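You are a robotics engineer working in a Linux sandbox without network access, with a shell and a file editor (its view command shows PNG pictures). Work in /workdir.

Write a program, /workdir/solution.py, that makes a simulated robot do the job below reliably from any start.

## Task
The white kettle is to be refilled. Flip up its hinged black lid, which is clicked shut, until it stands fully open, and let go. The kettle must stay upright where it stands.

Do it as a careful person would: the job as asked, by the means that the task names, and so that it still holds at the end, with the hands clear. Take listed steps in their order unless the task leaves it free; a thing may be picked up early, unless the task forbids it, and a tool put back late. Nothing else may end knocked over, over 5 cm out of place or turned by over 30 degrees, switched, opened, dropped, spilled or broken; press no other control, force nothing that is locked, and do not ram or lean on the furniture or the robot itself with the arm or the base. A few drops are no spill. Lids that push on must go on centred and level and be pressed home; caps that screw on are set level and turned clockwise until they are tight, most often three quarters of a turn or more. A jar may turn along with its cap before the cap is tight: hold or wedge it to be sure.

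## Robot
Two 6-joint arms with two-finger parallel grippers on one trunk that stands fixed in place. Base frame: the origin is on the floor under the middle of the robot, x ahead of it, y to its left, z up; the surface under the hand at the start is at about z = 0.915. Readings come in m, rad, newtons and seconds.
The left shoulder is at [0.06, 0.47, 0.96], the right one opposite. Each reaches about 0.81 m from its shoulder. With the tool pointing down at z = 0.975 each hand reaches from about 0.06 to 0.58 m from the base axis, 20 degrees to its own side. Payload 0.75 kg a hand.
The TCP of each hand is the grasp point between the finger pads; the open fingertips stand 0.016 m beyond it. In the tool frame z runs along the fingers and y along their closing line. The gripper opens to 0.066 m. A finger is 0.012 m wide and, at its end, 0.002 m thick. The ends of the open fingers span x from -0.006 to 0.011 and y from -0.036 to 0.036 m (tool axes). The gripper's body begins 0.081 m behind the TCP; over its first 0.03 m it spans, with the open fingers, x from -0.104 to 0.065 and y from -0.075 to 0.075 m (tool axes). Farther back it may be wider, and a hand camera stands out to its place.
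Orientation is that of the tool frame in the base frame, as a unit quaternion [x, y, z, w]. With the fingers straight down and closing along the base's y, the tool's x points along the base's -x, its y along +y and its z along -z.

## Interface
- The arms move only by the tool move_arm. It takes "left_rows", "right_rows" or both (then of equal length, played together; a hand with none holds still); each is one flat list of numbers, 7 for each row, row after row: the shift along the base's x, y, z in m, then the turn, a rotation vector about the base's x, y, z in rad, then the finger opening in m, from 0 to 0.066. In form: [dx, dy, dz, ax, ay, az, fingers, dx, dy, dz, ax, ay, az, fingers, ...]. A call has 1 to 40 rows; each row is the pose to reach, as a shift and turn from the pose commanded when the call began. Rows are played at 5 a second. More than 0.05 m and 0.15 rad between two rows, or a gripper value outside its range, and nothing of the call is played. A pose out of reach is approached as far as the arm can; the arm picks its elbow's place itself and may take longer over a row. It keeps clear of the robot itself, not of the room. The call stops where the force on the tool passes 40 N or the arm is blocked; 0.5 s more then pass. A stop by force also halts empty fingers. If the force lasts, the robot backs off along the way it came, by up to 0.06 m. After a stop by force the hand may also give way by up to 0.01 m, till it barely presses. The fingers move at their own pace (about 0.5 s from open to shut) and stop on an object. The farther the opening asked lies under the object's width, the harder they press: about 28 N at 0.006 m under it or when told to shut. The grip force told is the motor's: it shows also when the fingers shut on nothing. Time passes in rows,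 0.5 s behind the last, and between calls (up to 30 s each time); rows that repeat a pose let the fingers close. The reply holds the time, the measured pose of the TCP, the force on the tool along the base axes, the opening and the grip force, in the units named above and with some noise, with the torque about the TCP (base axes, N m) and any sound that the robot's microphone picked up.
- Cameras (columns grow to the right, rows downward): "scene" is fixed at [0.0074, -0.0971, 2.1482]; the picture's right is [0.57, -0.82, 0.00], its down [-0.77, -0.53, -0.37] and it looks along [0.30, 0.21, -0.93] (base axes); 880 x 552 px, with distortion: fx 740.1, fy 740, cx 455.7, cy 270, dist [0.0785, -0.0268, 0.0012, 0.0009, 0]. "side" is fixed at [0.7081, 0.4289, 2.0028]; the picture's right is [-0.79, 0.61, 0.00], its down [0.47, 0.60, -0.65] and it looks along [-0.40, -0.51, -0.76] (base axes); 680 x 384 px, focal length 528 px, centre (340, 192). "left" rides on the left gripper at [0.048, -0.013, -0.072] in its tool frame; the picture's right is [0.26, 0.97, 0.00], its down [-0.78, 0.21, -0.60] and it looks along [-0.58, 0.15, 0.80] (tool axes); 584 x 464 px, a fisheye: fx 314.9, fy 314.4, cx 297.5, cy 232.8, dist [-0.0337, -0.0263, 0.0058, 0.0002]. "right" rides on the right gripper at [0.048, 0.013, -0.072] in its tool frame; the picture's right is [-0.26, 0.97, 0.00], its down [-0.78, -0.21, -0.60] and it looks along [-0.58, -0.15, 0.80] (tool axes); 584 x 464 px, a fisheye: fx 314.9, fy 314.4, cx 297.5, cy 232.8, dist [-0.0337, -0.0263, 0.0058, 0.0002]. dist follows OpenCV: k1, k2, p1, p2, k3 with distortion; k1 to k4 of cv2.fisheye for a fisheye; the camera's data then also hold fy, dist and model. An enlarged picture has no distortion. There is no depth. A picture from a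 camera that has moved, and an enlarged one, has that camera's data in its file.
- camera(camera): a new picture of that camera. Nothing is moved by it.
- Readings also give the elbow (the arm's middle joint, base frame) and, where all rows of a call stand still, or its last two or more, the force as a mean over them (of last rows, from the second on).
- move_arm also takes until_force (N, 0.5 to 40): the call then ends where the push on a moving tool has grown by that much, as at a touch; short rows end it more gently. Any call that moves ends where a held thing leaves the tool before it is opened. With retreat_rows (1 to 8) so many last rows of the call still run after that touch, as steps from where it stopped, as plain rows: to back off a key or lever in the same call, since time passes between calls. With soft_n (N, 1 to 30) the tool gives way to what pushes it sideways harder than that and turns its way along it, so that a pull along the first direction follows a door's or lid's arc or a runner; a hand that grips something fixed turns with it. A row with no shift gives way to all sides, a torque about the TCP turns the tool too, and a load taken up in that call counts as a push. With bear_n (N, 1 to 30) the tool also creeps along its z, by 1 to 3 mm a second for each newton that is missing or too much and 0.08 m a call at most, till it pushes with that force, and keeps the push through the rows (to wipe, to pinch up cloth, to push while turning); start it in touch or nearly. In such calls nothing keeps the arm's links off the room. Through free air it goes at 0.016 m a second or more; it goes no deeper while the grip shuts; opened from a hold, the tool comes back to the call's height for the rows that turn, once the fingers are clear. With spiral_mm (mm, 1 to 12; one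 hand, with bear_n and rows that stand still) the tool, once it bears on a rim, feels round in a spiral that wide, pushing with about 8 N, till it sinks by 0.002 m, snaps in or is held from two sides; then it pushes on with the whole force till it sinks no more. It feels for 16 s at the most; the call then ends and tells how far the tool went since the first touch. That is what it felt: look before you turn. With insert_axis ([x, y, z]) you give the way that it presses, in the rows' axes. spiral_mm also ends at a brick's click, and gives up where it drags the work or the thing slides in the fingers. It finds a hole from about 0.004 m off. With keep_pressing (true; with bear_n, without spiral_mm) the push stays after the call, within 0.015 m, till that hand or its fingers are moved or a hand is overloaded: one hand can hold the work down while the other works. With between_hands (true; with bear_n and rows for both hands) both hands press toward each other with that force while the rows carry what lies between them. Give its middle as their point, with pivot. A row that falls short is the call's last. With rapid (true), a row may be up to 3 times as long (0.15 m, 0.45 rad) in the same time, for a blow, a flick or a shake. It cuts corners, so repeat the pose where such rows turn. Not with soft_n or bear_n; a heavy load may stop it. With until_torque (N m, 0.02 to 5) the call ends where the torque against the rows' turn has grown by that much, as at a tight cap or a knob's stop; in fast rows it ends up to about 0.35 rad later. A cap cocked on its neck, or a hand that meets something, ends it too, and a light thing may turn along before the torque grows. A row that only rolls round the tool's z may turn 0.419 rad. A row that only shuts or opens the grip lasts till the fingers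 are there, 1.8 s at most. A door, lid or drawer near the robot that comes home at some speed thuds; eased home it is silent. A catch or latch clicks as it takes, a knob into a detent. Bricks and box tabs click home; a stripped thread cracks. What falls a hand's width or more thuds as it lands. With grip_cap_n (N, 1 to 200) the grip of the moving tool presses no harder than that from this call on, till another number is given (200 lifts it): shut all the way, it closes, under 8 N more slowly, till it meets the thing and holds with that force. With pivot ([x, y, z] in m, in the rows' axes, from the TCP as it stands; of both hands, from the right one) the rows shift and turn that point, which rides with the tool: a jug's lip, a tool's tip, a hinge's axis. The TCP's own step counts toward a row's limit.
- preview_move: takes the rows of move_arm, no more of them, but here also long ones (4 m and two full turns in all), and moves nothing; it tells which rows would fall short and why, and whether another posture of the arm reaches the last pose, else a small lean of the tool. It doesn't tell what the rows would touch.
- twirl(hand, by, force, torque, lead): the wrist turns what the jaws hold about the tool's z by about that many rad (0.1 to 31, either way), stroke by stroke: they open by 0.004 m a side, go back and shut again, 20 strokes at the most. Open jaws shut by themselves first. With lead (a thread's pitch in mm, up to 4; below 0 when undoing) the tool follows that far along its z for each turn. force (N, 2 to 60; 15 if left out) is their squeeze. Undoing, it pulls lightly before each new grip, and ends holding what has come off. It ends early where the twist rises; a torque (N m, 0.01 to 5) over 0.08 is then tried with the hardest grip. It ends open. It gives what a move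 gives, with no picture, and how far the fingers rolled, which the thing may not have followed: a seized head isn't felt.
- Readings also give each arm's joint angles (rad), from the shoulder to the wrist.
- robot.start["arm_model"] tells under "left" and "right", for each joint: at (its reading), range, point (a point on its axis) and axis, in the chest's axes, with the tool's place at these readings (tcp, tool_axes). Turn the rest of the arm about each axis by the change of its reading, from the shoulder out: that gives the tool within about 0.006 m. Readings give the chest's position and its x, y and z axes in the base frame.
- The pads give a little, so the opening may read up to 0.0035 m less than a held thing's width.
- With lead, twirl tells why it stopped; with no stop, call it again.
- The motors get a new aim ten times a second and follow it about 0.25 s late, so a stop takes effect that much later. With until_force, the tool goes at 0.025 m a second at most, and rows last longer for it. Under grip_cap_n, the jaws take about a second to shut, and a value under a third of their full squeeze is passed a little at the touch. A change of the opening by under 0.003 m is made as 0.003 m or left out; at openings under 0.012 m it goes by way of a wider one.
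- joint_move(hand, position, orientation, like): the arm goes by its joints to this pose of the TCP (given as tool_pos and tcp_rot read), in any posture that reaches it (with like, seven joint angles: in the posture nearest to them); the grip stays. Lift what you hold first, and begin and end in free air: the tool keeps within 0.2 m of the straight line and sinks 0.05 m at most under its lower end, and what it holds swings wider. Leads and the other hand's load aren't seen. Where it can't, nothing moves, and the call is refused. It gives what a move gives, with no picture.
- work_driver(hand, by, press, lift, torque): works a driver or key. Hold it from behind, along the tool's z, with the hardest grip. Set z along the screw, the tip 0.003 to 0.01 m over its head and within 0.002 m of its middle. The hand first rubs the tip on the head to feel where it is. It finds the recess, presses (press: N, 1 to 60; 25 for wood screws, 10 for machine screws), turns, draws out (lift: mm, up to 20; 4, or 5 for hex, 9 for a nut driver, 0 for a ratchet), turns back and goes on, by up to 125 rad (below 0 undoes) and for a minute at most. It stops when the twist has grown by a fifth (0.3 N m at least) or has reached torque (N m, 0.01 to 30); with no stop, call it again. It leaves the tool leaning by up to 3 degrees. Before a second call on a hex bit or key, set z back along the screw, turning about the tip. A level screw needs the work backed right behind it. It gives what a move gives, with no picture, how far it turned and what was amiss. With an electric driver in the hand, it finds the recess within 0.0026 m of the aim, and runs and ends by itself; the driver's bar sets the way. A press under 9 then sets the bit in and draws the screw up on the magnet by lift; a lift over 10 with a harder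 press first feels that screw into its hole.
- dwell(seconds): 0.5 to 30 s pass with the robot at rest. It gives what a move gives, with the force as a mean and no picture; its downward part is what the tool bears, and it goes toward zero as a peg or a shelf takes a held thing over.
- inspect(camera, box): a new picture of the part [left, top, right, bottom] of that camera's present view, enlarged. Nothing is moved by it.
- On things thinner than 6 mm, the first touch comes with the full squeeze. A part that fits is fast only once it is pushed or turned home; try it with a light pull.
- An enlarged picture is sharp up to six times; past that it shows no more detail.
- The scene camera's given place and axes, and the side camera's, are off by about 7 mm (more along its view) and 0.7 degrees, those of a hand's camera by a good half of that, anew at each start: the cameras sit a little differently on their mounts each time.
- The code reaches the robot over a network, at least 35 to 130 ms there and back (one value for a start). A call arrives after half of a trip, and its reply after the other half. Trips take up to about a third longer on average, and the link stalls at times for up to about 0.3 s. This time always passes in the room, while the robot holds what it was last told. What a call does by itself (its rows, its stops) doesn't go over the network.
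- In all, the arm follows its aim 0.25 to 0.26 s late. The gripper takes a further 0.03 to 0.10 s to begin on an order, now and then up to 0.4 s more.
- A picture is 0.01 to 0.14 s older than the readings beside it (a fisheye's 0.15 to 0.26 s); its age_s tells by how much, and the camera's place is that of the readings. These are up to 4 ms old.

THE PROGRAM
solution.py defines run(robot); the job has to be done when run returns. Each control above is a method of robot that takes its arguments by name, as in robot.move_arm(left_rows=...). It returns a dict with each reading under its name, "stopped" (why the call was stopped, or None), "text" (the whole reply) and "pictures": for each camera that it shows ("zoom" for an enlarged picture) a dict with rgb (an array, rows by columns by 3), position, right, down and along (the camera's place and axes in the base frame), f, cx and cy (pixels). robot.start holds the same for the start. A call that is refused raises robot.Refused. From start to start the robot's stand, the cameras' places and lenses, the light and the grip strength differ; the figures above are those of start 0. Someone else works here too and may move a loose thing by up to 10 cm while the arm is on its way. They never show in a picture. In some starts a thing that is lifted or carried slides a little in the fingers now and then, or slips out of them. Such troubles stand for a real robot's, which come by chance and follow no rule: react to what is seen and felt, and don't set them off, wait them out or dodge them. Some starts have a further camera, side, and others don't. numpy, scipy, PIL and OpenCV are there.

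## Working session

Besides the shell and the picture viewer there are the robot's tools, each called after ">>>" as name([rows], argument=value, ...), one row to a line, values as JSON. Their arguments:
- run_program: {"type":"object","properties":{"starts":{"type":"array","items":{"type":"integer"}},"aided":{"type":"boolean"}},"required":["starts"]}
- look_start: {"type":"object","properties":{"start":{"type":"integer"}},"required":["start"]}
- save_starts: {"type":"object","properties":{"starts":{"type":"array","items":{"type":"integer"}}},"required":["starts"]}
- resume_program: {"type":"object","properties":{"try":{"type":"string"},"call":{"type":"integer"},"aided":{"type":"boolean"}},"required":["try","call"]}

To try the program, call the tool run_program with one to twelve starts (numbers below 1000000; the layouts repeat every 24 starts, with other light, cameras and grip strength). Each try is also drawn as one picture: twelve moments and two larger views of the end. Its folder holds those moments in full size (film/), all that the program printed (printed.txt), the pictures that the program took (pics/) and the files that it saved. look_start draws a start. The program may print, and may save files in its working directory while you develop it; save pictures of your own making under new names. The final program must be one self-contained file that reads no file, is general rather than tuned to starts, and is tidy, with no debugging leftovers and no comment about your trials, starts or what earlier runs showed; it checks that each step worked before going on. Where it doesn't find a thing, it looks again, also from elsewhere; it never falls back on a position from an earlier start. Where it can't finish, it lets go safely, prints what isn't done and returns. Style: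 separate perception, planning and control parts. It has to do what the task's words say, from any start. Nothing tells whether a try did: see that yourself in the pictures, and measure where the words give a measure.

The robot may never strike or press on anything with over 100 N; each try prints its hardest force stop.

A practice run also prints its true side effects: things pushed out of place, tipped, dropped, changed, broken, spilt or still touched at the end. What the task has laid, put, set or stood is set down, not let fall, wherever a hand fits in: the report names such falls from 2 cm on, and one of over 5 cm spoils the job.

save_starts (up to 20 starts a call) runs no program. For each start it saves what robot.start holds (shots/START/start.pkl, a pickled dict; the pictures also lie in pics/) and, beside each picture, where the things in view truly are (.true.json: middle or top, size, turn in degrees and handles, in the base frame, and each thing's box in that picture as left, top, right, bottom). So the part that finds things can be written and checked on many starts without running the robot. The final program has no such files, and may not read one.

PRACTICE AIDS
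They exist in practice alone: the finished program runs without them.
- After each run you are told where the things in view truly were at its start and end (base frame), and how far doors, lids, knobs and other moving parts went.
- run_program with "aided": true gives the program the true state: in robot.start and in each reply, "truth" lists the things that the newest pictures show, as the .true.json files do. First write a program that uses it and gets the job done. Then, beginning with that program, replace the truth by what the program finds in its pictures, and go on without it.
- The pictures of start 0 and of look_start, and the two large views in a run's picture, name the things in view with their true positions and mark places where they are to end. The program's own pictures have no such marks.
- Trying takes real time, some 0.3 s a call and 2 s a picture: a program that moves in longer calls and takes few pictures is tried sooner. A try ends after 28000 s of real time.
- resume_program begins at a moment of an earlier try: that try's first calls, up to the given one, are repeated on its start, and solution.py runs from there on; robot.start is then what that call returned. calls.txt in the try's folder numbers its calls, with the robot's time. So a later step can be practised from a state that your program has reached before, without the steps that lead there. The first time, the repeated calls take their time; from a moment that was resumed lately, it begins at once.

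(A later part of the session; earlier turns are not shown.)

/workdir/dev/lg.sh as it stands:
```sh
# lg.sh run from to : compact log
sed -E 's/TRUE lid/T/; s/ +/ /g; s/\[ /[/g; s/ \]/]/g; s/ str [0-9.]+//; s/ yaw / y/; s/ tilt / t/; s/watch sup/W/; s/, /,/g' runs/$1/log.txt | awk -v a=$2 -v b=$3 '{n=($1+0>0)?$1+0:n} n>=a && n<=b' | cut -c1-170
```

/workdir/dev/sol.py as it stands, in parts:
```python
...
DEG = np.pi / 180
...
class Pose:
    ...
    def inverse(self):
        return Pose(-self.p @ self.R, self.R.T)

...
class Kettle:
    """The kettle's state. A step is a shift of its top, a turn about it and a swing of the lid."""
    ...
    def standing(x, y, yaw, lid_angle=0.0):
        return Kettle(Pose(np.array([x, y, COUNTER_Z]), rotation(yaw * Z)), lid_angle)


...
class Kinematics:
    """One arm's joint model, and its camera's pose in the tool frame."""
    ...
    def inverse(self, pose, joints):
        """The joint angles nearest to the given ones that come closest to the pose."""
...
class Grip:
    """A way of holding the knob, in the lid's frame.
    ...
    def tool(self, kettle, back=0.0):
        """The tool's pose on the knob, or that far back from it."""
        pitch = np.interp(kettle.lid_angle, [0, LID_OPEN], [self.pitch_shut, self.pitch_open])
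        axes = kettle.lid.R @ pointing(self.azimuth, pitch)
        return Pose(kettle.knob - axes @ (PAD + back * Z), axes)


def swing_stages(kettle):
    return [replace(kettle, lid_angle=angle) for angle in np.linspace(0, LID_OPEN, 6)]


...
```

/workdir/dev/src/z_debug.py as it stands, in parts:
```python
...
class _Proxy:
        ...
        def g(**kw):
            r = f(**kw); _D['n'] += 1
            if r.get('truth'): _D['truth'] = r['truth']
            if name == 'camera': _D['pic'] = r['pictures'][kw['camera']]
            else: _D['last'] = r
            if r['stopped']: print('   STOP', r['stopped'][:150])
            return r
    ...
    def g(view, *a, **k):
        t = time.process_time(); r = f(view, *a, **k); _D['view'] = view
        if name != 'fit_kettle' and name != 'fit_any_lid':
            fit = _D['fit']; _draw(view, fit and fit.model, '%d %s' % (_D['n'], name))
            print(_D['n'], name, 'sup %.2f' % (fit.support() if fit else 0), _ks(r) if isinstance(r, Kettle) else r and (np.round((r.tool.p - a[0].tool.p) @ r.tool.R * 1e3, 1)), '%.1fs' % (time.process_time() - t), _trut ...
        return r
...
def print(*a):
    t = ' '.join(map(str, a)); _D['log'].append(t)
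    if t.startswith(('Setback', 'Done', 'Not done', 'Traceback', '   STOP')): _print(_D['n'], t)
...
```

```bash
cd /workdir && sh dev/lg.sh 019_start1 28 90; ls runs/019_start1
```

```text
28 strain r [0.4378 -0.0245 1.1205] lead [-5 11 11 9 19 -6] F [8.5,11.9,16.0] w 0.0006 T -0.0 k [0.44,0.061,1.013] y90.0 t0
 rel hold [1.7 1.5 4.6]
29 move l err [-0.7 -0.7 -3.7] [0.3 0.5 -0.1] lead [-5 -27 -20 2 8 -3] F 16 w 0.023 
30 strain l [0.4435 0.0228 1.1342] lead [-6 -29 -20 -1 1 0] F [-9.3,5.8,-15.8] w 0.023 T 0.1 k [0.439,0.062,1.013] y90.0 t0
31 strain l [0.4432 0.0233 1.1342] lead [-9 -30 -26 8 3 -8] F [-10.0,8.1,-18.6] w 0.023 T 0.1 k [0.439,0.063,1.013] y90.0 t0
32 strain l [0.443 0.0236 1.1341] lead [-8 -34 -26 0 -1 0] F [-9.9,6.1,-19.3] w 0.023 T 0.1 k [0.438,0.063,1.013] y90.0 t0
33 strain l [0.4421 0.0243 1.1343] lead [-10 -34 -30 -2 -3 2] F [-13.7,14.0,-21.9] w 0.023 T 0.1 k [0.438,0.064,1.013] y90.0 t0
34 strain l [0.4421 0.0251 1.1343] lead [-10 -37 -33 0 -6 -1] F [-18.0,14.0,-27.2] w 0.023 T 0.2 k [0.438,0.065,1.013] y90.0 t0
35 strain l [0.4439 0.0259 1.1418] lead [-7 -37 -23 -6 -5 -3] F [-7.2,7.0,-12.5] w 0.023 T 5.4 k [0.438,0.064,1.014] y89.0 t1
36 move r err [2.7 1.8 -4.] [-0. 0.2 0.1] lead [4 -33 -5 -8 18 8] F 18 w 0.0 
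38 move r err [-1.5 -3.8 5.1] [0.3 -0.5 -0.4] lead [-2 4 -18 8 6 2] F 17 w 0.0661 
39 W 0.65 lid 0.63 LID 9.9 foot [1. -0.1 0.3] rot [0.1 -0.1 0.8] T 10.2 k [0.44,0.062,1.013] y91.0 t0
40 move l err [1.1 1.1 11.2] [-0.3 -1.9 -0.] lead [-8 -29 1 10 -4 2] F 19 w 0.0227 
41 W 0.64 lid 0.66 LID 25.0 foot [3.3 -1.7 0.4] rot [0.1 -0.3 1.6] T 25.5 k [0.441,0.06,1.013] y91.0 t0
42 move l err [-0.7 -1. 3.4] [-0.6 -0.5 -0.] lead [-11 -25 -1 -2 13 14] F 17 w 0.023 
43 W 0.64 lid 0.69 LID 38.7 foot [3.1 -1.7 -0.] rot [0.1 -0. 1.8] T 38.4 k [0.441,0.06,1.013] y91.0 t0
44 move l err [0.4 0.8 3.4] [-0.5 0.2 0.2] lead [-8 -23 3 -8 11 8] F 22 w 0.023 
45 W 0.65 lid 0.69 LID 52.1 foot [3. -1.6 -0.1] rot [0.1 0. 1.9] T 51.6 k [0.441,0.06,1.013] y91.0 t0
46 move l err [0.8 0.9 2.8] [-0.4 -0. 0.4] lead [-7 -20 4 -14 17 8] F 20 w 0.0227 
47 W 0.64 lid 0.67 LID 65.1 foot [2.9 -1.7 0.] rot [0.1 0. 1.9] T 64.3 k [0.441,0.06,1.013] y92.0 t0
48 move l err [0.2 2.5 2.2] [-0.3 -0.1 0.3] lead [-2 10 -1 -18 16 10] F 12 w 0.0227 
49 W 0.64 lid 0.69 LID 78.6 foot [2.7 -1.5 0.2] rot [0.2 0.1 1.8] T 77.1 k [0.441,0.06,1.013] y92.0 t0
50 move l err [0.5 0.5 0.6] [0.1 -0.1 0.1] lead [-1 11 2 -15 17 7] F 14 w 0.0227 
51 W 0.64 lid 0.67 LID 83.0 foot [2.3 -1.6 0.5] rot [-0. -0.1 1.7] T 82.0 k [0.441,0.06,1.013] y91.0 t0
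54 move l err [-0.8 -1.6 -3.1] [0.6 0.7 -0.4] lead [-5 -26 -2 -6 12 -4] F 16 w 0.0445 
56 W 0.64 lid 0.70 LID 82.4 foot [2.3 -1.9 0.4] rot [0.1 0. 1.7] T 82.0 k [0.441,0.06,1.013] y91.0 t0
57 move l err [0.2 2. 2.5] [-0.3 -0.6 0.1] lead [2 9 -21 -1 14 3] F 16 w 0.0655 
58 move l err [-1.3 -0.4 3.2] [-0.2 -0. 0.] lead [-2 10 -10 -5 3 -5] F 16 w 0.0655 
59 move r err [-0.6 -0.8 4.] [0.2 -0.7 0.2] lead [-1 9 -8 -4 3 3] F 15 w 0.0661 
Done: the lid stands fully open,the kettle is upright and the hands are clear.
calls.txt
film
film.png
fit_001.jpg
fit_003.jpg
fit_005.jpg
fit_007.jpg
fit_009.jpg
fit_011.jpg
fit_013.jpg
fit_015.jpg
fit_017.jpg
fit_018.jpg
fit_022.jpg
fit_024.jpg
fit_026.jpg
fit_039.jpg
fit_041.jpg
fit_043.jpg
fit_045.jpg
fit_047.jpg
fit_049.jpg
fit_051.jpg
fit_052.jpg
fit_056.jpg
log.txt
pics
printed.txt
solution.py
tracks.pkl
views.pkl
```

```bash
cd /workdir && python3 -c "
import cv2,numpy as np
fs=['runs/019_start7/fit_018.jpg','runs/019_start7/fit_071.jpg','runs/019_start7/fit_072.jpg','runs/019_start1/fit_018.jpg','runs/019_start1/fit_051.jpg','runs/019_start1/fit_052.jpg']
ims=[cv2.imread(f) for f in fs]
cv2.imwrite('dev/v.png',np.vstack([np.hstack(ims[:3]),np.hstack(ims[3:])]))
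"; ls runs/019_start7/pics | head -80
```

```text
000_left.json
000_left.png
000_right.json
000_right.png
000_scene.json
000_scene.png
000_side.json
000_side.png
001_scene.json
001_scene.png
004_right.json
004_right.png
006_right.json
006_right.png
009_left.json
009_left.png
011_left.json
011_left.png
014_left.json
014_left.png
016_left.json
016_left.png
019_left.json
019_left.png
021_left.json
021_left.png
022_right.json
022_right.png
028_right.json
028_right.png
030_right.json
030_right.png
033_right.json
033_right.png
049_right.json
049_right.png
052_right.json
052_right.png
054_right.json
054_right.png
057_right.json
057_right.png
059_right.json
059_right.png
061_right.json
061_right.png
064_right.json
064_right.png
066_right.json
066_right.png
068_right.json
068_right.png
071_right.json
071_right.png
073_right.json
073_right.png
075_right.json
075_right.png
078_right.json
078_right.png
080_right.json
080_right.png
082_right.json
082_right.png
084_right.json
084_right.png
087_right.json
087_right.png
088_left.json
088_left.png
093_right.json
093_right.png
099_scene.json
099_scene.png
102_right.json
102_right.png
104_left.json
104_left.png
107_left.json
107_left.png
```

View /workdir/dev/v.png

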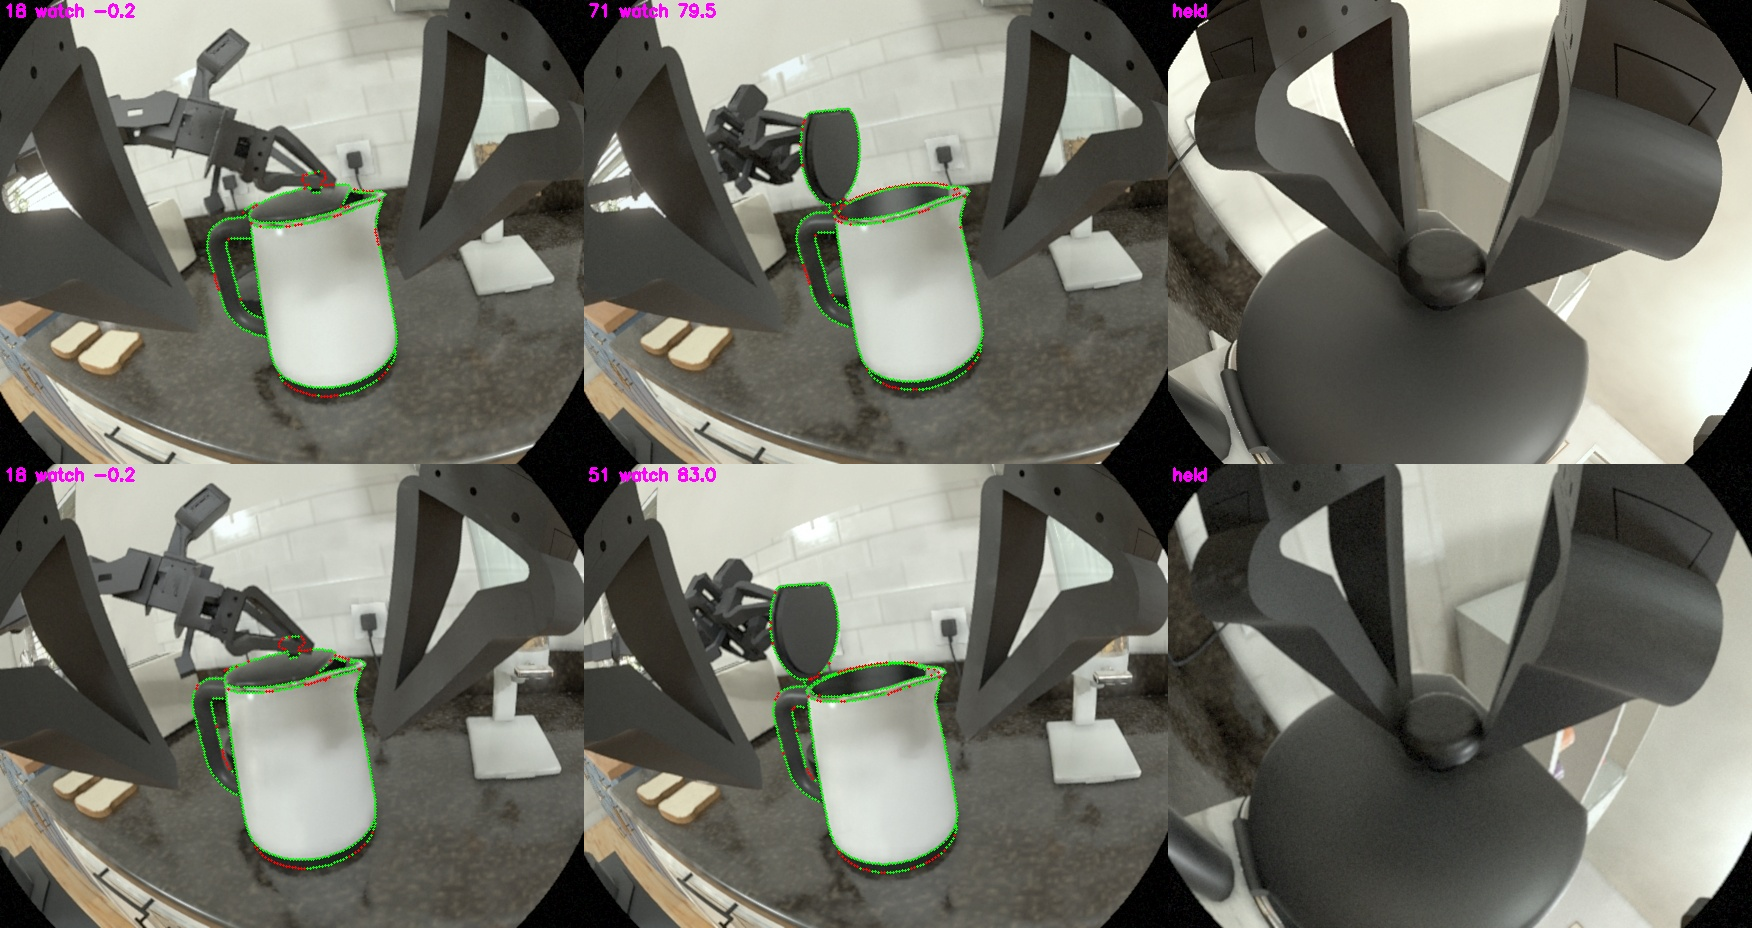

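```bash
cd /workdir && sh dev/lg.sh 019_start0 38 54; echo ...; sh dev/lg.sh 019_start0 68 90; for s in 6 8 10; do echo == $s; sh dev/lg.sh 019_start$s 36 66; done
```

```text
38 move r err [1.1 0.4 -2.5] [-0.2 0.4 0.1] lead [-3 -28 0 -18 5 14] F 16 w 0.0 
40 move r err [0.1 -1.2 2.3] [0.5 -0.9 -0.6] lead [-6 4 -17 9 9 -12] F 16 w 0.0658 
41 W 0.65 lid 0.65 LID 10.8 foot [-0.5 -0.9 0.9] rot [-0. -0.2 0.3] T 10.8 k [0.439,-0.038,1.013] y90.0 t0
42 move l err [0.2 2.4 9.6] [-0.5 -1.4 0.3] lead [-11 -35 -12 12 16 -11] F 8 w 0.0213 
43 W 0.64 lid 0.61 LID 22.9 foot [-1.3 0.5 1.] rot [0.3 -0.2 0.3] T 23.1 k [0.439,-0.038,1.013] y90.0 t0
44 move l err [-2.2 -1.3 2.5] [-0.1 -0.5 -0.6] lead [-13 -35 -7 -1 17 8] F 20 w 0.0209 
45 W 0.63 lid 0.66 LID 33.0 foot [-1.1 0.3 0.9] rot [0.3 -0.2 0.5] T 33.4 k [0.439,-0.038,1.013] y90.0 t0
46 move l err [-2.2 -1. 2.4] [-0.1 0.1 -0.5] lead [-14 -34 0 0 8 3] F 20 w 0.0209 
47 W 0.62 lid 0.66 LID 43.5 foot [-1.1 0.4 1.] rot [0.3 -0.2 0.4] T 43.4 k [0.439,-0.038,1.013] y90.0 t0
48 move l err [-2.1 -0.8 2.5] [-0.4 0.1 0.] lead [-18 -30 -2 -6 12 3] F 21 w 0.0207 
49 W 0.63 lid 0.68 LID 54.0 foot [-1.5 0.8 1.] rot [0.4 -0.1 0.4] T 53.4 k [0.439,-0.038,1.013] y90.0 t0
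50 move l err [-0.8 0.6 2.7] [-0.1 -0.6 -0.] lead [-18 -13 -3 -8 12 13] F 13 w 0.0207 
51 W 0.64 lid 0.69 LID 61.6 foot [-3. 3.3 1.7] rot [0. 0.2 -1.5] T 61.2 k [0.439,-0.035,1.013] y88.0 t1
52 move l err [-1.4 0.8 2.7] [0. -0. -0.3] lead [-17 2 1 -1 6 4] F 9 w 0.0207 
53 W 0.65 lid 0.68 LID 70.8 foot [-4.8 6. 0.7] rot [0.5 0. -3.8] T 69.4 k [0.438,-0.033,1.013] y86.0 t0
54 move l err [1. 2. 3.] [-0.6 0. 0.5] lead [-15 8 -5 -14 11 10] F 8 w 0.0207 
...
68 move l err [1.1 1.4 2.] [0. -0.1 0.4] lead [8 25 1 -31 25 -2] F 19 w 0.0207 
69 W 0.65 lid 0.67 LID 78.3 foot [-5.3 7.6 1.2] rot [0.3 -0.3 -6.] T 78.0 k [0.438,-0.032,1.013] y84.0 t0
70 move l err [0.7 1.8 2.3] [-0.3 -0.2 -0.1] lead [12 26 4 -33 19 -1] F 16 w 0.0209 
71 W 0.65 lid 0.67 LID 77.4 foot [-5.1 7.5 1.] rot [0.3 -0.3 -5.3] T 78.5 k [0.438,-0.032,1.013] y84.0 t0
72 move l err [0.1 0.3 2.] [-0.4 -0.1 -0.1] lead [14 15 7 -47 9 10] F 27 w 0.0207 
73 W 0.65 lid 0.68 LID 79.6 foot [-5.2 7.7 1.] rot [0.4 -0.2 -5.8] T 78.6 k [0.438,-0.031,1.013] y84.0 t0
76 move l err [-0.1 -7. -27.7] [-0.4 0.6 0.2] lead [-9 -24 -56 -105 23 99] F 18 w 0.0449 
78 W 0.65 lid 0.70 LID 81.7 foot [-5.3 7.7 1.1] rot [0.4 -0.2 -5.4] T 82.0 k [0.438,-0.031,1.013] y84.0 t0
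79 move l err [17.4 9.7 21.9] [-4.4 -5.5 5.3] lead [6 53 -102 -15 112 25] F 20 w 0.0658 
80 move l err [-1.2 -0.6 0.1] [0.2 0.2 -0.4] lead [6 50 -97 -12 105 22] F 20 w 0.0658 
81 move l err [-3.1 4. 15.9] [0.1 -0.6 0.7] lead [15 48 -39 -18 59 26] F 15 w 0.0658 
82 move r err [-1.9 1.5 2.6] [0.7 -0.3 0.8] lead [-8 11 -14 -4 5 -7] F 17 w 0.0658 
Done: the lid stands fully open,the kettle is upright and the hands are clear.
== 6
36 strain l [0.4456 -0.0757 1.1434] lead [-9 -44 -21 -11 4 0] F [-6.6,4.0,-10.6] w 0.0225 T 7.8 k [0.44,-0.04,1.013] y89.0 t0
37 move r err [-1.9 -0.2 0.4] [-0.1 -0.3 -0.1] lead [-8 -25 -7 -13 14 15] F 16 w 0.0 
39 move r err [-0. -0.5 5.5] [0.7 -0.8 -0.8] lead [-8 4 -13 10 -1 -11] F 15 w 0.0657 
40 W 0.65 lid 0.67 LID 11.6 foot [-0.4 -3.3 -0.5] rot [-0.3 -0. -0.3] T 11.7 k [0.44,-0.041,1.013] y90.0 t0
41 move l err [-1.4 0.2 8.6] [-0.4 -1.9 -0.4] lead [-11 -34 -10 -9 12 24] F 25 w 0.0222 
42 W 0.63 lid 0.62 LID 25.5 foot [-0.6 -2.8 0.] rot [-0.1 -0.1 0.5] T 25.8 k [0.439,-0.042,1.013] y91.0 t0
43 move l err [-3.2 -1.5 3.4] [-0.6 0.9 0.] lead [-16 -31 -6 -7 15 0] F 13 w 0.0213 
44 W 0.64 lid 0.66 LID 38.1 foot [-0.3 -3.2 -0.2] rot [-0.2 -0.1 0.6] T 38.6 k [0.439,-0.042,1.013] y91.0 t0
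45 move l err [-2.3 -2.1 1.7] [-0. -0.5 -0.5] lead [-20 -33 0 -8 12 9] F 21 w 0.021 
46 W 0.64 lid 0.66 LID 48.9 foot [-0.8 -2.4 -0.1] rot [-0.2 0.2 0.1] T 48.9 k [0.44,-0.041,1.013] y90.0 t0
47 move l err [-1.4 1. 2.2] [-0.3 -0. 0.2] lead [-22 -24 -9 -15 18 14] F 21 w 0.021 
48 W 0.65 lid 0.68 LID 61.2 foot [-1. -2.4 -0.1] rot [-0.2 0.3 0.] T 61.0 k [0.44,-0.041,1.013] y90.0 t0
49 move l err [0. 0.7 1.7] [0.3 -0.3 -0.1] lead [-21 -18 -2 -2 14 6] F 16 w 0.0207 
50 W 0.64 lid 0.68 LID 70.9 foot [-2.2 -0.1 -0.1] rot [-0.2 0.1 -1.7] T 71.0 k [0.44,-0.039,1.013] y88.0 t0
51 move l err [1.3 1.3 1.2] [-0.5 -0.2 0.4] lead [-18 3 -9 -19 18 22] F 9 w 0.0207 
52 W 0.64 lid 0.68 LID 79.5 foot [-2.5 1.9 -0.3] rot [-0. 0.1 -3.1] T 79.0 k [0.44,-0.037,1.013] y87.0 t0
53 move l err [2.8 2.6 0.] [0.3 0.1 0.] lead [-10 1 -9 -8 11 10] F 21 w 0.0207 
54 W 0.64 lid 0.67 LID 80.6 foot [-2.5 1.8 -0.2] rot [-0.2 -0. -3.2] T 81.8 k [0.44,-0.037,1.013] y87.0 t0
57 move l err [0.8 0.6 -5.] [0.3 0.4 0.] lead [-5 -29 -9 -4 9 4] F 19 w 0.0447 
59 W 0.64 lid 0.71 LID 81.2 foot [-2.5 1.8 -0.] rot [-0.2 -0. -3.4] T 82.0 k [0.44,-0.037,1.013] y87.0 t0
60 move l err [2.6 2.1 7.2] [-1. -1. 1.1] lead [3 8 -24 -2 17 3] F 21 w 0.0657 
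61 move l err [-0.2 -1.8 2.4] [0.1 -0.2 -0.2] lead [-13 8 -16 0 13 -10] F 14 w 0.0657 
62 move r err [0.4 0. 1.5] [0.8 -0.8 0.6] lead [-2 10 -13 -5 7 -2] F 16 w 0.0657 
Done: the lid stands fully open,the kettle is upright and the hands are clear.
== 8
36 move r err [2.5 -2.6 6.2] [1. -1.2 -1.4] lead [0 6 -18 6 7 -6] F 17 w 0.0659 
37 W 0.67 lid 0.65 LID 8.1 foot [-0.8 0.5 -0.2] rot [0.1 -0.2 0.2] T 8.1 k [0.439,0.012,1.013] y90.0 t0
38 move l err [2.6 2.7 6.5] [0.7 -1.9 -0.2] lead [-7 -36 0 23 -1 -6] F 19 w 0.0229 
39 W 0.64 lid 0.69 LID 20.6 foot [0.5 0.6 1.1] rot [0.5 0.2 -0.4] T 21.2 k [0.441,0.012,1.014] y90.0 t1
40 move l err [0.3 0.3 -0.8] [-0. -0.4 0.] lead [-7 -34 -7 16 13 7] F 16 w 0.0231 
41 W 0.65 lid 0.68 LID 31.0 foot [0.3 0.4 0.2] rot [0.1 -0.2 -0.2] T 31.0 k [0.44,0.012,1.013] y90.0 t0
42 move l err [0.1 -0.8 -1.6] [-0.3 0.3 -0.2] lead [-6 -37 -10 -7 14 23] F 18 w 0.0231 
43 W 0.64 lid 0.68 LID 40.3 foot [0.5 0.3 0.2] rot [0. -0.2 -0.2] T 40.2 k [0.44,0.012,1.013] y90.0 t0
44 move l err [-0.4 -1.1 -1.] [-0.1 0.6 0.2] lead [-9 -39 -10 -1 19 7] F 21 w 0.0231 
45 W 0.65 lid 0.70 LID 49.9 foot [0.3 0.5 0.2] rot [0.1 -0.1 -0.2] T 49.3 k [0.44,0.012,1.013] y90.0 t0
46 move l err [-0.3 0.2 -0.5] [-0.2 0.4 -0.3] lead [-7 -40 -10 -6 11 7] F 22 w 0.0231 
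47 W 0.65 lid 0.67 LID 60.1 foot [0.1 0.3 0.4] rot [0.1 -0.2 -0.4] T 59.7 k [0.44,0.012,1.013] y90.0 t0
48 move l err [-0.9 1.2 0.6] [0.3 -0.2 0.5] lead [-9 -7 -18 1 22 4] F 3 w 0.0229 
49 W 0.65 lid 0.69 LID 71.5 foot [-0.1 0.8 0.5] rot [0.2 -0.2 -0.3] T 70.4 k [0.44,0.013,1.013] y90.0 t0
50 move l err [0.3 1.1 0.5] [0.4 -0.5 0.] lead [-7 -4 -15 13 22 2] F 2 w 0.0229 
51 W 0.65 lid 0.68 LID 81.1 foot [0.6 0.9 0.5] rot [0.2 -0.3 -0.7] T 80.0 k [0.441,0.012,1.013] y89.0 t0
54 move l err [-1.5 0.8 3.3] [0. -0.7 -0.2] lead [-5 -23 -13 -14 17 8] F 16 w 0.0449 
56 W 0.65 lid 0.69 LID 82.2 foot [0.8 1. 0.3] rot [0.2 -0.2 -0.5] T 81.9 k [0.441,0.012,1.013] y89.0 t0
57 move l err [0.6 3.3 4.4] [-0.3 -0.2 1.] lead [2 9 -21 -2 10 -1] F 17 w 0.0659 
58 move l err [1.5 1.6 3.4] [-0.1 -0.5 -0.6] lead [5 6 -6 -4 7 9] F 14 w 0.0659 
59 move r err [-2. 1.1 1.7] [0.5 -0.6 0.5] lead [-4 17 -21 -3 10 -7] F 17 w 0.0659 
Done: the lid stands fully open,the kettle is upright and the hands are clear.
== 10
36 strain l [0.4381 0.024 1.1517] lead [-12 -38 -28 -11 7 6] F [-5.5,0.9,-12.8] w 0.023 T 6.7 k [0.439,0.062,1.013] y90.0 t0
37 move r err [0.3 1.5 -0.6] [0. -0.2 0.1] lead [0 -29 -3 8 8 -9] F 18 w 0.0 
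39 move r err [-2.4 0. 1.7] [-0.1 0.4 1.2] lead [-1 0 -13 10 3 -2] F 19 w 0.0658 
40 W 0.65 lid 0.67 LID 11.5 foot [-0.5 -1.3 -0.2] rot [0. 0. 1.4] T 11.6 k [0.439,0.06,1.013] y92.0 t0
41 move l err [0.6 1.3 9.5] [-0.5 -1.4 -0.] lead [-11 -30 -7 -4 6 19] F 20 w 0.023 
42 W 0.63 lid 0.64 LID 25.0 foot [-0.2 -3.1 0.1] rot [0. 0. 2.8] T 25.2 k [0.439,0.058,1.013] y93.0 t0
43 move l err [-0.8 -1.1 2.1] [-0.3 -0. 0.1] lead [-14 -29 -5 -6 16 15] F 19 w 0.023 
44 W 0.62 lid 0.68 LID 37.0 foot [-0.2 -3.4 0.1] rot [0.1 -0.1 3.5] T 37.3 k [0.439,0.058,1.013] y93.0 t0
45 move l err [-2.4 -1.7 1.7] [-0.4 0.3 -0.4] lead [-17 -28 -3 -12 11 12] F 18 w 0.023 
46 W 0.62 lid 0.67 LID 48.6 foot [-0.2 -3.4 0.1] rot [0.1 -0.1 3.7] T 48.9 k [0.439,0.058,1.013] y93.0 t0
47 move l err [-2.5 -0.5 1.3] [0.2 0.1 -0.] lead [-22 -19 -4 -2 14 0] F 16 w 0.023 
48 W 0.62 lid 0.72 LID 60.7 foot [-0.2 -3.4 0.3] rot [-0. 0.1 3.7] T 60.6 k [0.439,0.058,1.013] y93.0 t0
49 move l err [0.5 2.3 1.6] [-0.2 -0.7 0.2] lead [-17 7 -9 -8 14 14] F 7 w 0.023 
50 W 0.63 lid 0.68 LID 71.3 foot [-1.2 -1. 1.1] rot [-0.3 0.7 2.1] T 71.5 k [0.44,0.061,1.014] y91.0 t1
51 move l err [-0.1 0.7 0.8] [0.1 -0.3 -0.1] lead [-15 8 -6 -4 11 15] F 6 w 0.023 
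52 W 0.63 lid 0.68 LID 79.3 foot [-1.9 3.6 0.2] rot [0.2 0.2 -1.] T 78.4 k [0.44,0.064,1.013] y88.0 t0
53 move l err [0.7 1.6 0.6] [0. 0. 0.1] lead [-12 9 -6 -3 10 12] F 7 w 0.023 
54 W 0.63 lid 0.68 LID 78.8 foot [-1.6 4.2 0.1] rot [0.1 0. -1.6] T 80.0 k [0.44,0.065,1.013] y87.0 t0
55 move l err [0.6 -0.2 0.6] [-0.3 0.4 0.3] lead [-13 10 -8 -8 15 7] F 8 w 0.023 
56 W 0.63 lid 0.67 LID 80.8 foot [-1.9 4.4 0.2] rot [0.2 0.1 -2.2] T 80.1 k [0.44,0.065,1.013] y87.0 t0
59 move l err [4.8 2.7 -5.6] [0.5 0.8 0.3] lead [-3 -28 -3 -9 10 1] F 17 w 0.0451 
61 W 0.64 lid 0.70 LID 81.7 foot [-1.9 4.2 0.3] rot [0.1 0. -2.] T 81.9 k [0.44,0.065,1.013] y87.0 t0
62 move l err [-1.2 1.1 5.4] [-0.8 -0.9 0.5] lead [-3 10 -19 3 15 -5] F 17 w 0.066 
63 move l err [-0.6 1.1 3.3] [-0.3 -0.2 -0.6] lead [0 10 -8 -4 7 4] F 14 w 0.066 
64 move r err [-0.7 -0.4 1.3] [0.2 -0.6 0.2] lead [-2 8 -14 -2 7 -2] F 17 w 0.0658 
Done: the lid stands fully open,the kettle is upright and the hands are clear.
```

```bash
cd /workdir && tail -n 14 runs/019_start0/calls.txt | cut -c1-600; cat runs/019_start0/printed.txt | head -20; grep -n "plan" runs/019_start*/log.txt; grep "^7[2-9] \|^8" runs/019_start0/log.txt | cut -c1-200
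```

```text
69 104.4 s camera
70 106.0 s move_arm
71 106.2 s camera
72 107.8 s move_arm
73 108.0 s camera
74 108.7 s camera
75 110.6 s move_arm
76 113.3 s move_arm
77 115.1 s move_arm
78 115.2 s camera
79 119.6 s move_arm
80 120.9 s move_arm
81 125.0 s move_arm
82 128.6 s move_arm
82 Done: the lid stands fully open, the kettle is upright and the hands are clear.
runs/019_start0/log.txt:2:plan left [-54.  22.  80.] post [ 0.26 -0.14  1.15] overview [0.32 0.08 1.16]
runs/019_start1/log.txt:2:plan left [-48.  30.  80.] post [ 0.25 -0.07  1.15] overview [0.29 0.15 1.16]
runs/019_start10/log.txt:2:plan left [-54.  30.  80.] post [ 0.23 -0.05  1.15] overview [0.29 0.17 1.16]
runs/019_start6/log.txt:2:plan left [-54.  22.  80.] post [ 0.24 -0.15  1.15] overview [0.29 0.07 1.16]
runs/019_start7/log.txt:2:plan left [-54.  30.  80.] post [ 0.22 -0.05  1.15] overview [0.28 0.17 1.16]
runs/019_start7/log.txt:78:plan left [-48.  30.  80.] post [ 0.23 -0.06  1.15] overview [0.28 0.18 1.16]
runs/019_start8/log.txt:2:plan left [-48.  26.  80.] post [ 0.25 -0.12  1.15] overview [0.29 0.11 1.16]
8   move l err [-0.5 -1.1  1.1] [ 0.1 -0.3  0.4] lead [  0   1 -11   2   5   6] F 21 w 0.066 str 0.522  
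72   move l err [0.1 0.3 2. ] [-0.4 -0.1 -0.1] lead [ 14  15   7 -47   9  10] F 27 w 0.0207 str 0.516  
73 watch sup 0.65 lid 0.68 LID 79.6 foot [-5.2  7.7  1. ] rot [ 0.4 -0.2 -5.8] TRUE lid 78.6 k [0.438, -0.031, 1.013] yaw 84.0 tilt 0
76   move l err [ -0.1  -7.  -27.7] [-0.4  0.6  0.2] lead [  -9  -24  -56 -105   23   99] F 18 w 0.0449 str 0.459  
78 watch sup 0.65 lid 0.70 LID 81.7 foot [-5.3  7.7  1.1] rot [ 0.4 -0.2 -5.4] TRUE lid 82.0 k [0.438, -0.031, 1.013] yaw 84.0 tilt 0
79   move l err [17.4  9.7 21.9] [-4.4 -5.5  5.3] lead [   6   53 -102  -15  112   25] F 20 w 0.0658 str 0.516  
80   move l err [-1.2 -0.6  0.1] [ 0.2  0.2 -0.4] lead [  6  50 -97 -12 105  22] F 20 w 0.0658 str 0.522  
81   move l err [-3.1  4.  15.9] [ 0.1 -0.6  0.7] lead [ 15  48 -39 -18  59  26] F 15 w 0.0658 str 0.477  
82   move r err [-1.9  1.5  2.6] [ 0.7 -0.3  0.8] lead [ -8  11 -14  -4   5  -7] F 17 w 0.0658 str 0.466  
```

```bash
cd /workdir && cat dev/t_plan.py; ls runs/019_start0/pics | grep left | tail -4; python3 - <<'E'
import pickle,numpy as np
s=pickle.load(open('shots/0/start.pkl','rb'))
for k,v in s['arm_model']['left'].items(): print(k,v)
print(s['text'][:1500])
E
```

```text
import pickle,time
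from sol import *
np.set_printoptions(suppress=True,linewidth=200)
st=pickle.load(open('/workdir/shots/3/start.pkl','rb'))
K={s:Kinematics(st,s) for s in('left','right')}
def d(w,k): return w.p.round(2),round(np.arctan2(w.R[1,2],w.R[0,2])/DEG),round(float(k.stretch(w)),2)
print([d(plan_survey(k),k) for k in K.values()])
for x,y,yaw in [(.44,.03,0),(.44,-.02,0),(.44,-.07,0),(.44,.13,0),(.44,-.10,0),(.44,-.13,0),(.44,-.17,0),(.36,-.07,0),(.36,-.14,0),(.5,-.02,0),(.5,-.07,0),(.54,-.02,0),(.54,-.07,0),(.5,-.14,0),(.44,-.07,25),(.44,-.07,-25)]:
  try:
    t=time.time();k=Kettle.standing(x,y,yaw*DEG);g=plan_grip(k,K)
    S=swing_stages(k);T=[g.tool(s) for s in S];o='right' if g.side=='left' else 'left';w=plan_watch(k,g,K[o]);v=plan_overview(k,g,K[g.side])
    print(x,y,yaw,g.side,np.round(np.array([g.azimuth,g.pitch_shut,g.pitch_open])/DEG),'str',np.round([K[g.side].stretch(p) for p in T],3)[::5],'room',np.round([clearance(p,s.faces()[0][:,0])*1e3 for p,s in zip(T,S)]).min(),'watch',*d(w,K[o]),'over',*d(v,K[g.side]),'%.1fs'%(time.time()-t))
  except Setback as e: print(x,y,yaw,e)
021_left.json
021_left.png
091_left.json
091_left.png
at [0.00157, -0.33598, 0.0, 1.58476, -0.00175, 1.90031, 0.00262]
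range [[-3.05433, 3.05433], [-1.81514, 1.22173], [0.0, 0.0], [0.03491, 3.10669], [-3.05433, 3.05433], [-1.8326, 2.19911], [-3.05433, 3.05433]]
point [[0.06, 0.47, -0.048], [0.06, 0.47, 0.0], [0.06, 0.47, 0.0], [0.0173, 0.4701, 0.3029], [0.207, 0.4698, 0.3662], [0.3019, 0.4696, 0.3978], [0.3011, 0.4698, 0.2931]]
axis [[0.0, 0.0, -1.0], [0.0016, 1.0, 0.0], [0.0, 0.0, 0.0], [0.0016, 1.0, 0.0], [-0.9486, 0.0015, -0.3165], [0.001, 1.0, 0.0016], [0.0074, -0.0016, 1.0]]
slides [False, False, False, False, False, False, False]
tcp [0.3005, 0.4699, 0.1981]
tool_axes [[-1.0, -0.0024, 0.0066], [-0.0024, 1.0, 0.0016], [-0.0066, 0.0016, -1.0]]
t: 0.0
left_tool_pos: [0.3005, 0.47, 1.158]
left_tcp_rot: [-0.001, 1.0, 0.001, -0.003]
left_force: [-0.4, -0.2, 0.2]
left_moment: [-0.04, -0.03, 0.01]
left_grip_width: 0.066
left_grasp_force: 0.1
left_joint angles: [0.002, -0.337, 0.0, 1.585, -0.002, 1.901, 0.002]
left_elbow: [0.0169, 0.47, 1.2631]
right_tool_pos: [0.3003, -0.4702, 1.1583]
right_tcp_rot: [0.001, 1.0, -0.001, -0.003]
right_force: [-0.8, -0.3, -0.1]
right_moment: [0.02, -0.01, 0.05]
right_grip_width: 0.066
right_grasp_force: 0.0
right_joint angles: [0.002, -0.337, 0.0, 1.585, -0.002, 1.901, 0.002]
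right_elbow: [0.0167, -0.47, 1.263]
chest position: [0.0002, -0.0, 0.96]
chest axes: [[1.0, 0.0, 0.0], [0.0, 1.0, 0.0], [0.0, 0.0, 1.0]]
```

```bash
cd /workdir/dev && cat > t_back2.py <<'E'
import pickle,json
from sol import *
np.set_printoptions(suppress=True,linewidth=200,precision=3)
st=pickle.load(open('/workdir/shots/0/start.pkl','rb'))
K=Kinematics(st,'left')
for y,az,ps in [(-.07,-54,22),(-.02,-48,26),(.03,-54,30)]:
    k=Kettle.standing(.44,y,0);g=Grip('left',az*DEG,ps*DEG,80*DEG)
    q=K.rest
    print(y)
    for s in swing_stages(k):
        q=K.inverse(g.tool(s),q);print(round(s.lid_angle/DEG),q,g.tool(s).p,g.tool(s).R[:,2])
    for b in (.03,.06,.09):
        q=K.inverse(g.tool(s,b),q);print('back',b,q)
print(K.limits)
E
python3 t_back2.py
```

```text
-0.07
0 [ 0.979  0.438  1.101 -0.084  0.418  0.09 ] [ 0.437 -0.079  1.141] [ 0.545 -0.75  -0.375]
16 [ 0.934  0.398  1.12   0.21   0.411 -0.047] [ 0.438 -0.069  1.161] [ 0.49  -0.803 -0.341]
33 [ 0.871  0.352  1.173  0.626  0.421 -0.32 ] [ 0.438 -0.054  1.177] [ 0.414 -0.864 -0.288]
49 [ 0.793  0.312  1.247  1.081  0.494 -0.654] [ 0.439 -0.034  1.189] [ 0.322 -0.923 -0.211]
66 [ 0.709  0.292  1.323  1.441  0.645 -0.926] [ 0.44  -0.012  1.194] [ 0.216 -0.97  -0.113]
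82 [ 0.627  0.305  1.386  1.679  0.849 -1.111] [0.441 0.01  1.193] [ 0.102 -0.995  0.002]
back 0.03 [ 0.574  0.238  1.483  1.692  0.904 -1.143]
back 0.06 [ 0.517  0.178  1.568  1.696  0.963 -1.165]
back 0.09 [ 0.454  0.124  1.641  1.692  1.027 -1.179]
-0.02
0 [ 0.959  0.306  1.261 -0.242  0.473  0.269] [ 0.437 -0.03   1.141] [ 0.601 -0.668 -0.438]
16 [0.901 0.264 1.278 0.091 0.451 0.108] [ 0.438 -0.019  1.161] [ 0.536 -0.74  -0.407]
33 [ 0.822  0.218  1.327  0.551  0.453 -0.196] [ 0.438 -0.004  1.178] [ 0.451 -0.821 -0.349]
49 [ 0.727  0.184  1.396  1.046  0.533 -0.561] [0.439 0.016 1.189] [ 0.351 -0.899 -0.262]
66 [ 0.626  0.175  1.468  1.429  0.702 -0.846] [0.44  0.038 1.194] [ 0.238 -0.96  -0.146]
82 [ 0.534  0.203  1.525  1.677  0.929 -1.037] [0.441 0.06  1.193] [ 0.116 -0.993 -0.009]
back 0.03 [ 0.474  0.145  1.604  1.677  0.99  -1.054]
back 0.06 [ 0.408  0.094  1.671  1.671  1.055 -1.065]
back 0.09 [ 0.338  0.048  1.728  1.659  1.125 -1.07 ]
0.03
0 [ 0.843  0.188  1.389  0.171  0.527 -0.199] [0.438 0.02  1.142] [ 0.509 -0.701 -0.5  ]
16 [ 0.779  0.154  1.409  0.483  0.533 -0.359] [0.438 0.031 1.162] [ 0.45  -0.776 -0.442]
33 [ 0.697  0.121  1.452  0.849  0.58  -0.589] [0.439 0.046 1.178] [ 0.378 -0.852 -0.362]
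49 [ 0.603  0.1    1.51   1.199  0.688 -0.825] [0.439 0.066 1.189] [ 0.294 -0.92  -0.26 ]
66 [ 0.507  0.103  1.571  1.478  0.854 -1.018] [0.44  0.088 1.194] [ 0.201 -0.97  -0.136]
82 [ 0.42   0.136  1.624  1.68   1.059 -1.169] [0.441 0.11  1.193] [ 0.102 -0.995  0.002]
back 0.03 [ 0.352  0.091  1.684  1.671  1.128 -1.177]
back 0.06 [ 0.278  0.052  1.734  1.657  1.2   -1.182]
back 0.09 [ 0.201  0.02   1.774  1.641  1.277 -1.184]
[[-3.054 -1.815  0.035 -3.054 -1.833 -3.054]
 [ 3.054  1.222  3.107  3.054  2.199  3.054]]
```

```bash
cd /workdir && cat > solution.py <<'E'
def run(robot):
    t = robot.start["text"]
    print("\n".join(l[:400] for l in t.split("\n") if not l.startswith(("right_", "chest"))))
E
```

```text
(no output)
```

>>> resume_program(try="019_start0", call=76, aided=true)

```text
start 0: the program ran to its end; ended at 113 s after 0 calls; force stops 0; side effects: none; picture: runs/020_start0/film.png
truly, at the start (base frame, m): kettle lid middle [0.439, -0.067, 1.114], turned to -0.0 degrees (shut 0.0, open 82.0); slice of bread middle [0.371, 0.45, 0.922]; cereal dispenser knob middle [0.551, -0.35, 1.067], turned to -0.0 degrees (shut 0.0, open 360.0); slice of bread middle [0.371, 0.31, 0.922]; toaster cancel button middle [0.525, 0.48, 0.953], slid to -0.0 (shut 0.0, open 0.002); toaster browning dial middle [0.521, 0.42, 0.953], turned to 100.0 degrees (shut 0.0, open 250.0); toaster lever middle [0.631, 0.45, 1.041], slid to -0.0 (shut 0.0, open 0.076); cereal dispenser middle [0.64, -0.35, 1.1], turned -90.0 degrees; toaster middle [0.662, 0.45, 1.01], turned -90.0 degrees; iced tea dispenser middle [0.658, -0.7, 1.079], turned -90.0 degrees; breakfast drawers top drawer middle [0.491, -0.451, 0.754], slid to 0.0 (shut 0.0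, open 0.42)
truly, at the end (base frame, m): kettle lid middle [0.44, -0.01, 1.171], turned to 82.0 degrees (shut 0.0, open 82.0); kettle middle [0.438, -0.031, 1.013], turned 84.0 degrees; kettle switch middle [0.536, -0.017, 0.937], turned to 0.0 degrees (shut 0.0, open 14.0); kettle base middle [0.63, 0.088, 0.926], turned -90.0 degrees; slice of bread middle [0.371, 0.31, 0.922]; cereal dispenser knob middle [0.551, -0.35, 1.067], turned to -0.0 degrees (shut 0.0, open 360.0); toaster browning dial middle [0.521, 0.42, 0.953], turned to 100.0 degrees (shut 0.0, open 250.0); toaster lever middle [0.631, 0.45, 1.041], slid to -0.0 (shut 0.0, open 0.076); slice of bread middle [0.371, 0.45, 0.922]; snack cupboard drawer middle [0.49, 0.25, 0.752], slid to 0.0 (shut 0.0, open 0.42)
truly, parts that move: kettle lid turns from 0 (shut) to 82 (open) degrees: -0 at the start, -0 to 82 on the way, 82 at the end; cereal dispenser knob turns from 0 (shut) to 360 (open) degrees: -0 at the start, -0 to -0 on the way, -0 at the end; toaster cancel button slides from 0 (shut) to 2 (open) mm: -0 at the start, -0 to -0 on the way, -0 at the end; toaster browning dial turns from 0 (shut) to 250 (open) degrees: 100 at the start, 100 to 100 on the way, 100 at the end; toaster lever slides from 0 (shut) to 76 (open) mm: -0 at the start, -0 to -0 on the way, -0 at the end; breakfast drawers top drawer slides from 0 (shut) to 420 (open) mm: 0 at the start, 0 to 0 on the way, 0 at the end; kettle switch turns from 0 (shut) to 14 (open) degrees: -0 at the start, -0 to -0 on the way, 0 at the end; snack cupboard drawer slides from 0 (shut) to 420 (open) mm: 0 at the start, 0 to 0 on the way, 0 at the end
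t: 113.3
left_tool_pos: [0.4467, 0.0987, 1.1763]
left_tcp_rot: [0.294, 0.63, -0.625, 0.355]
left_force: [15.1, -9.0, 0.9]
left_moment: [0.03, 0.08, 0.48]
left_grip_width: 0.0449
left_grasp_force: 0.0
left_joint angles: [0.435, 0.199, 0.0, 1.616, 1.742, 1.084, -1.251]
left_elbow: [0.167, 0.4201, 1.242]
left joints allow a turn about the tool's z of: [1.745, -4.189]
```

>>> resume_program(try="019_start0", call=75)

```text
start 0: the program ran to its end; ended at 111 s after 0 calls; force stops 0; side effects: kettle lid is still touched; picture: runs/021_start0/film.png
truly, at the start (base frame, m): kettle lid middle [0.439, -0.067, 1.114], turned to -0.0 degrees (shut 0.0, open 82.0); slice of bread middle [0.371, 0.45, 0.922]; cereal dispenser knob middle [0.551, -0.35, 1.067], turned to -0.0 degrees (shut 0.0, open 360.0); slice of bread middle [0.371, 0.31, 0.922]; toaster cancel button middle [0.525, 0.48, 0.953], slid to -0.0 (shut 0.0, open 0.002); toaster browning dial middle [0.521, 0.42, 0.953], turned to 100.0 degrees (shut 0.0, open 250.0); toaster lever middle [0.631, 0.45, 1.041], slid to -0.0 (shut 0.0, open 0.076); cereal dispenser middle [0.64, -0.35, 1.1], turned -90.0 degrees; toaster middle [0.662, 0.45, 1.01], turned -90.0 degrees; iced tea dispenser middle [0.658, -0.7, 1.079], turned -90.0 degrees; breakfast drawers top drawer middle [0.491, -0.451, 0.754], slid to 0.0 (shut 0.0, open 0.42)
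truly, at the end (base frame, m): kettle lid middle [0.439, -0.012, 1.171], turned to 79.6 degrees (shut 0.0, open 82.0); kettle middle [0.438, -0.031, 1.013], turned 84.0 degrees; kettle switch middle [0.536, -0.017, 0.937], turned to 0.0 degrees (shut 0.0, open 14.0); kettle base middle [0.63, 0.088, 0.926], turned -90.0 degrees; cereal dispenser knob middle [0.551, -0.35, 1.067], turned to -0.0 degrees (shut 0.0, open 360.0); slice of bread middle [0.371, 0.31, 0.922]; cereal dispenser middle [0.64, -0.35, 1.1], turned -90.0 degrees
truly, parts that move: kettle lid turns from 0 (shut) to 82 (open) degrees: -0 at the start, -0 to 79.6 on the way, 79.6 at the end; cereal dispenser knob turns from 0 (shut) to 360 (open) degrees: -0 at the start, -0 to -0 on the way, -0 at the end; toaster cancel button slides from 0 (shut) to 2 (open) mm: -0 at the start, -0 to -0 on the way, -0 at the end; toaster browning dial turns from 0 (shut) to 250 (open) degrees: 100 at the start, 100 to 100 on the way, 100 at the end; toaster lever slides from 0 (shut) to 76 (open) mm: -0 at the start, -0 to -0 on the way, -0 at the end; breakfast drawers top drawer slides from 0 (shut) to 420 (open) mm: 0 at the start, 0 to 0 on the way, 0 at the end; kettle switch turns from 0 (shut) to 14 (open) degrees: -0 at the start, -0 to -0 on the way, 0 at the end
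t: 110.6
left_tool_pos: [0.4534, 0.0162, 1.2063]
left_tcp_rot: [0.3, 0.63, -0.622, 0.356]
left_force: [-5.2, 3.9, -2.5]
left_mean force: [-4.37, 3.5, -2.88]
left_moment: [-0.11, 0.08, -0.04]
left_grip_width: 0.0449
left_grasp_force: 0.0
left_joint angles: [0.592, 0.342, 0.0, 1.3, 1.662, 0.909, -1.077]
left_elbow: [0.19, 0.3821, 1.223]
left hand out of reach, approached as far as the arm can: row 1 (row 1: the arm can't take that pose from this posture; short by 0.0 m and 0.07 rad)
left joints allow a turn about the tool's z of: [1.92, -4.014]
```

>>> resume_program(try="019_start0", call=72)

```text
start 0: the program ran to its end; ended at 108 s after 0 calls; force stops 0; side effects: kettle lid is still touched; picture: runs/022_start0/film.png
truly, at the start (base frame, m): kettle lid middle [0.439, -0.067, 1.114], turned to -0.0 degrees (shut 0.0, open 82.0); slice of bread middle [0.371, 0.45, 0.922]; cereal dispenser knob middle [0.551, -0.35, 1.067], turned to -0.0 degrees (shut 0.0, open 360.0); slice of bread middle [0.371, 0.31, 0.922]; toaster cancel button middle [0.525, 0.48, 0.953], slid to -0.0 (shut 0.0, open 0.002); toaster browning dial middle [0.521, 0.42, 0.953], turned to 100.0 degrees (shut 0.0, open 250.0); toaster lever middle [0.631, 0.45, 1.041], slid to -0.0 (shut 0.0, open 0.076); cereal dispenser middle [0.64, -0.35, 1.1], turned -90.0 degrees; toaster middle [0.662, 0.45, 1.01], turned -90.0 degrees; iced tea dispenser middle [0.658, -0.7, 1.079], turned -90.0 degrees; breakfast drawers top drawer middle [0.491, -0.451, 0.754], slid to 0.0 (shut 0.0, open 0.42)
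truly, at the end (base frame, m): kettle lid middle [0.439, -0.013, 1.171], turned to 78.6 degrees (shut 0.0, open 82.0); kettle middle [0.438, -0.031, 1.013], turned 84.0 degrees; kettle switch middle [0.536, -0.017, 0.937], turned to 0.0 degrees (shut 0.0, open 14.0); kettle base middle [0.63, 0.088, 0.926], turned -90.0 degrees; cereal dispenser knob middle [0.551, -0.35, 1.067], turned to -0.0 degrees (shut 0.0, open 360.0); slice of bread middle [0.371, 0.31, 0.922]; cereal dispenser middle [0.64, -0.35, 1.1], turned -90.0 degrees
truly, parts that move: kettle lid turns from 0 (shut) to 82 (open) degrees: -0 at the start, -0 to 78.6 on the way, 78.6 at the end; cereal dispenser knob turns from 0 (shut) to 360 (open) degrees: -0 at the start, -0 to -0 on the way, -0 at the end; toaster cancel button slides from 0 (shut) to 2 (open) mm: -0 at the start, -0 to -0 on the way, -0 at the end; toaster browning dial turns from 0 (shut) to 250 (open) degrees: 100 at the start, 100 to 100 on the way, 100 at the end; toaster lever slides from 0 (shut) to 76 (open) mm: -0 at the start, -0 to -0 on the way, -0 at the end; breakfast drawers top drawer slides from 0 (shut) to 420 (open) mm: 0 at the start, 0 to 0 on the way, 0 at the end; kettle switch turns from 0 (shut) to 14 (open) degrees: -0 at the start, -0 to -0 on the way, 0 at the end
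t: 107.8
left_tool_pos: [0.4533, 0.0161, 1.2064]
left_tcp_rot: [0.299, 0.63, -0.623, 0.355]
left_force: [16.2, -5.8, 18.8]
left_moment: [-0.13, -0.08, -0.43]
left_grip_width: 0.0207
left_grasp_force: 14.6
left_joint angles: [0.592, 0.342, 0.0, 1.3, 1.663, 0.909, -1.079]
left_elbow: [0.19, 0.3821, 1.223]
left joints allow a turn about the tool's z of: [1.92, -4.014]
```

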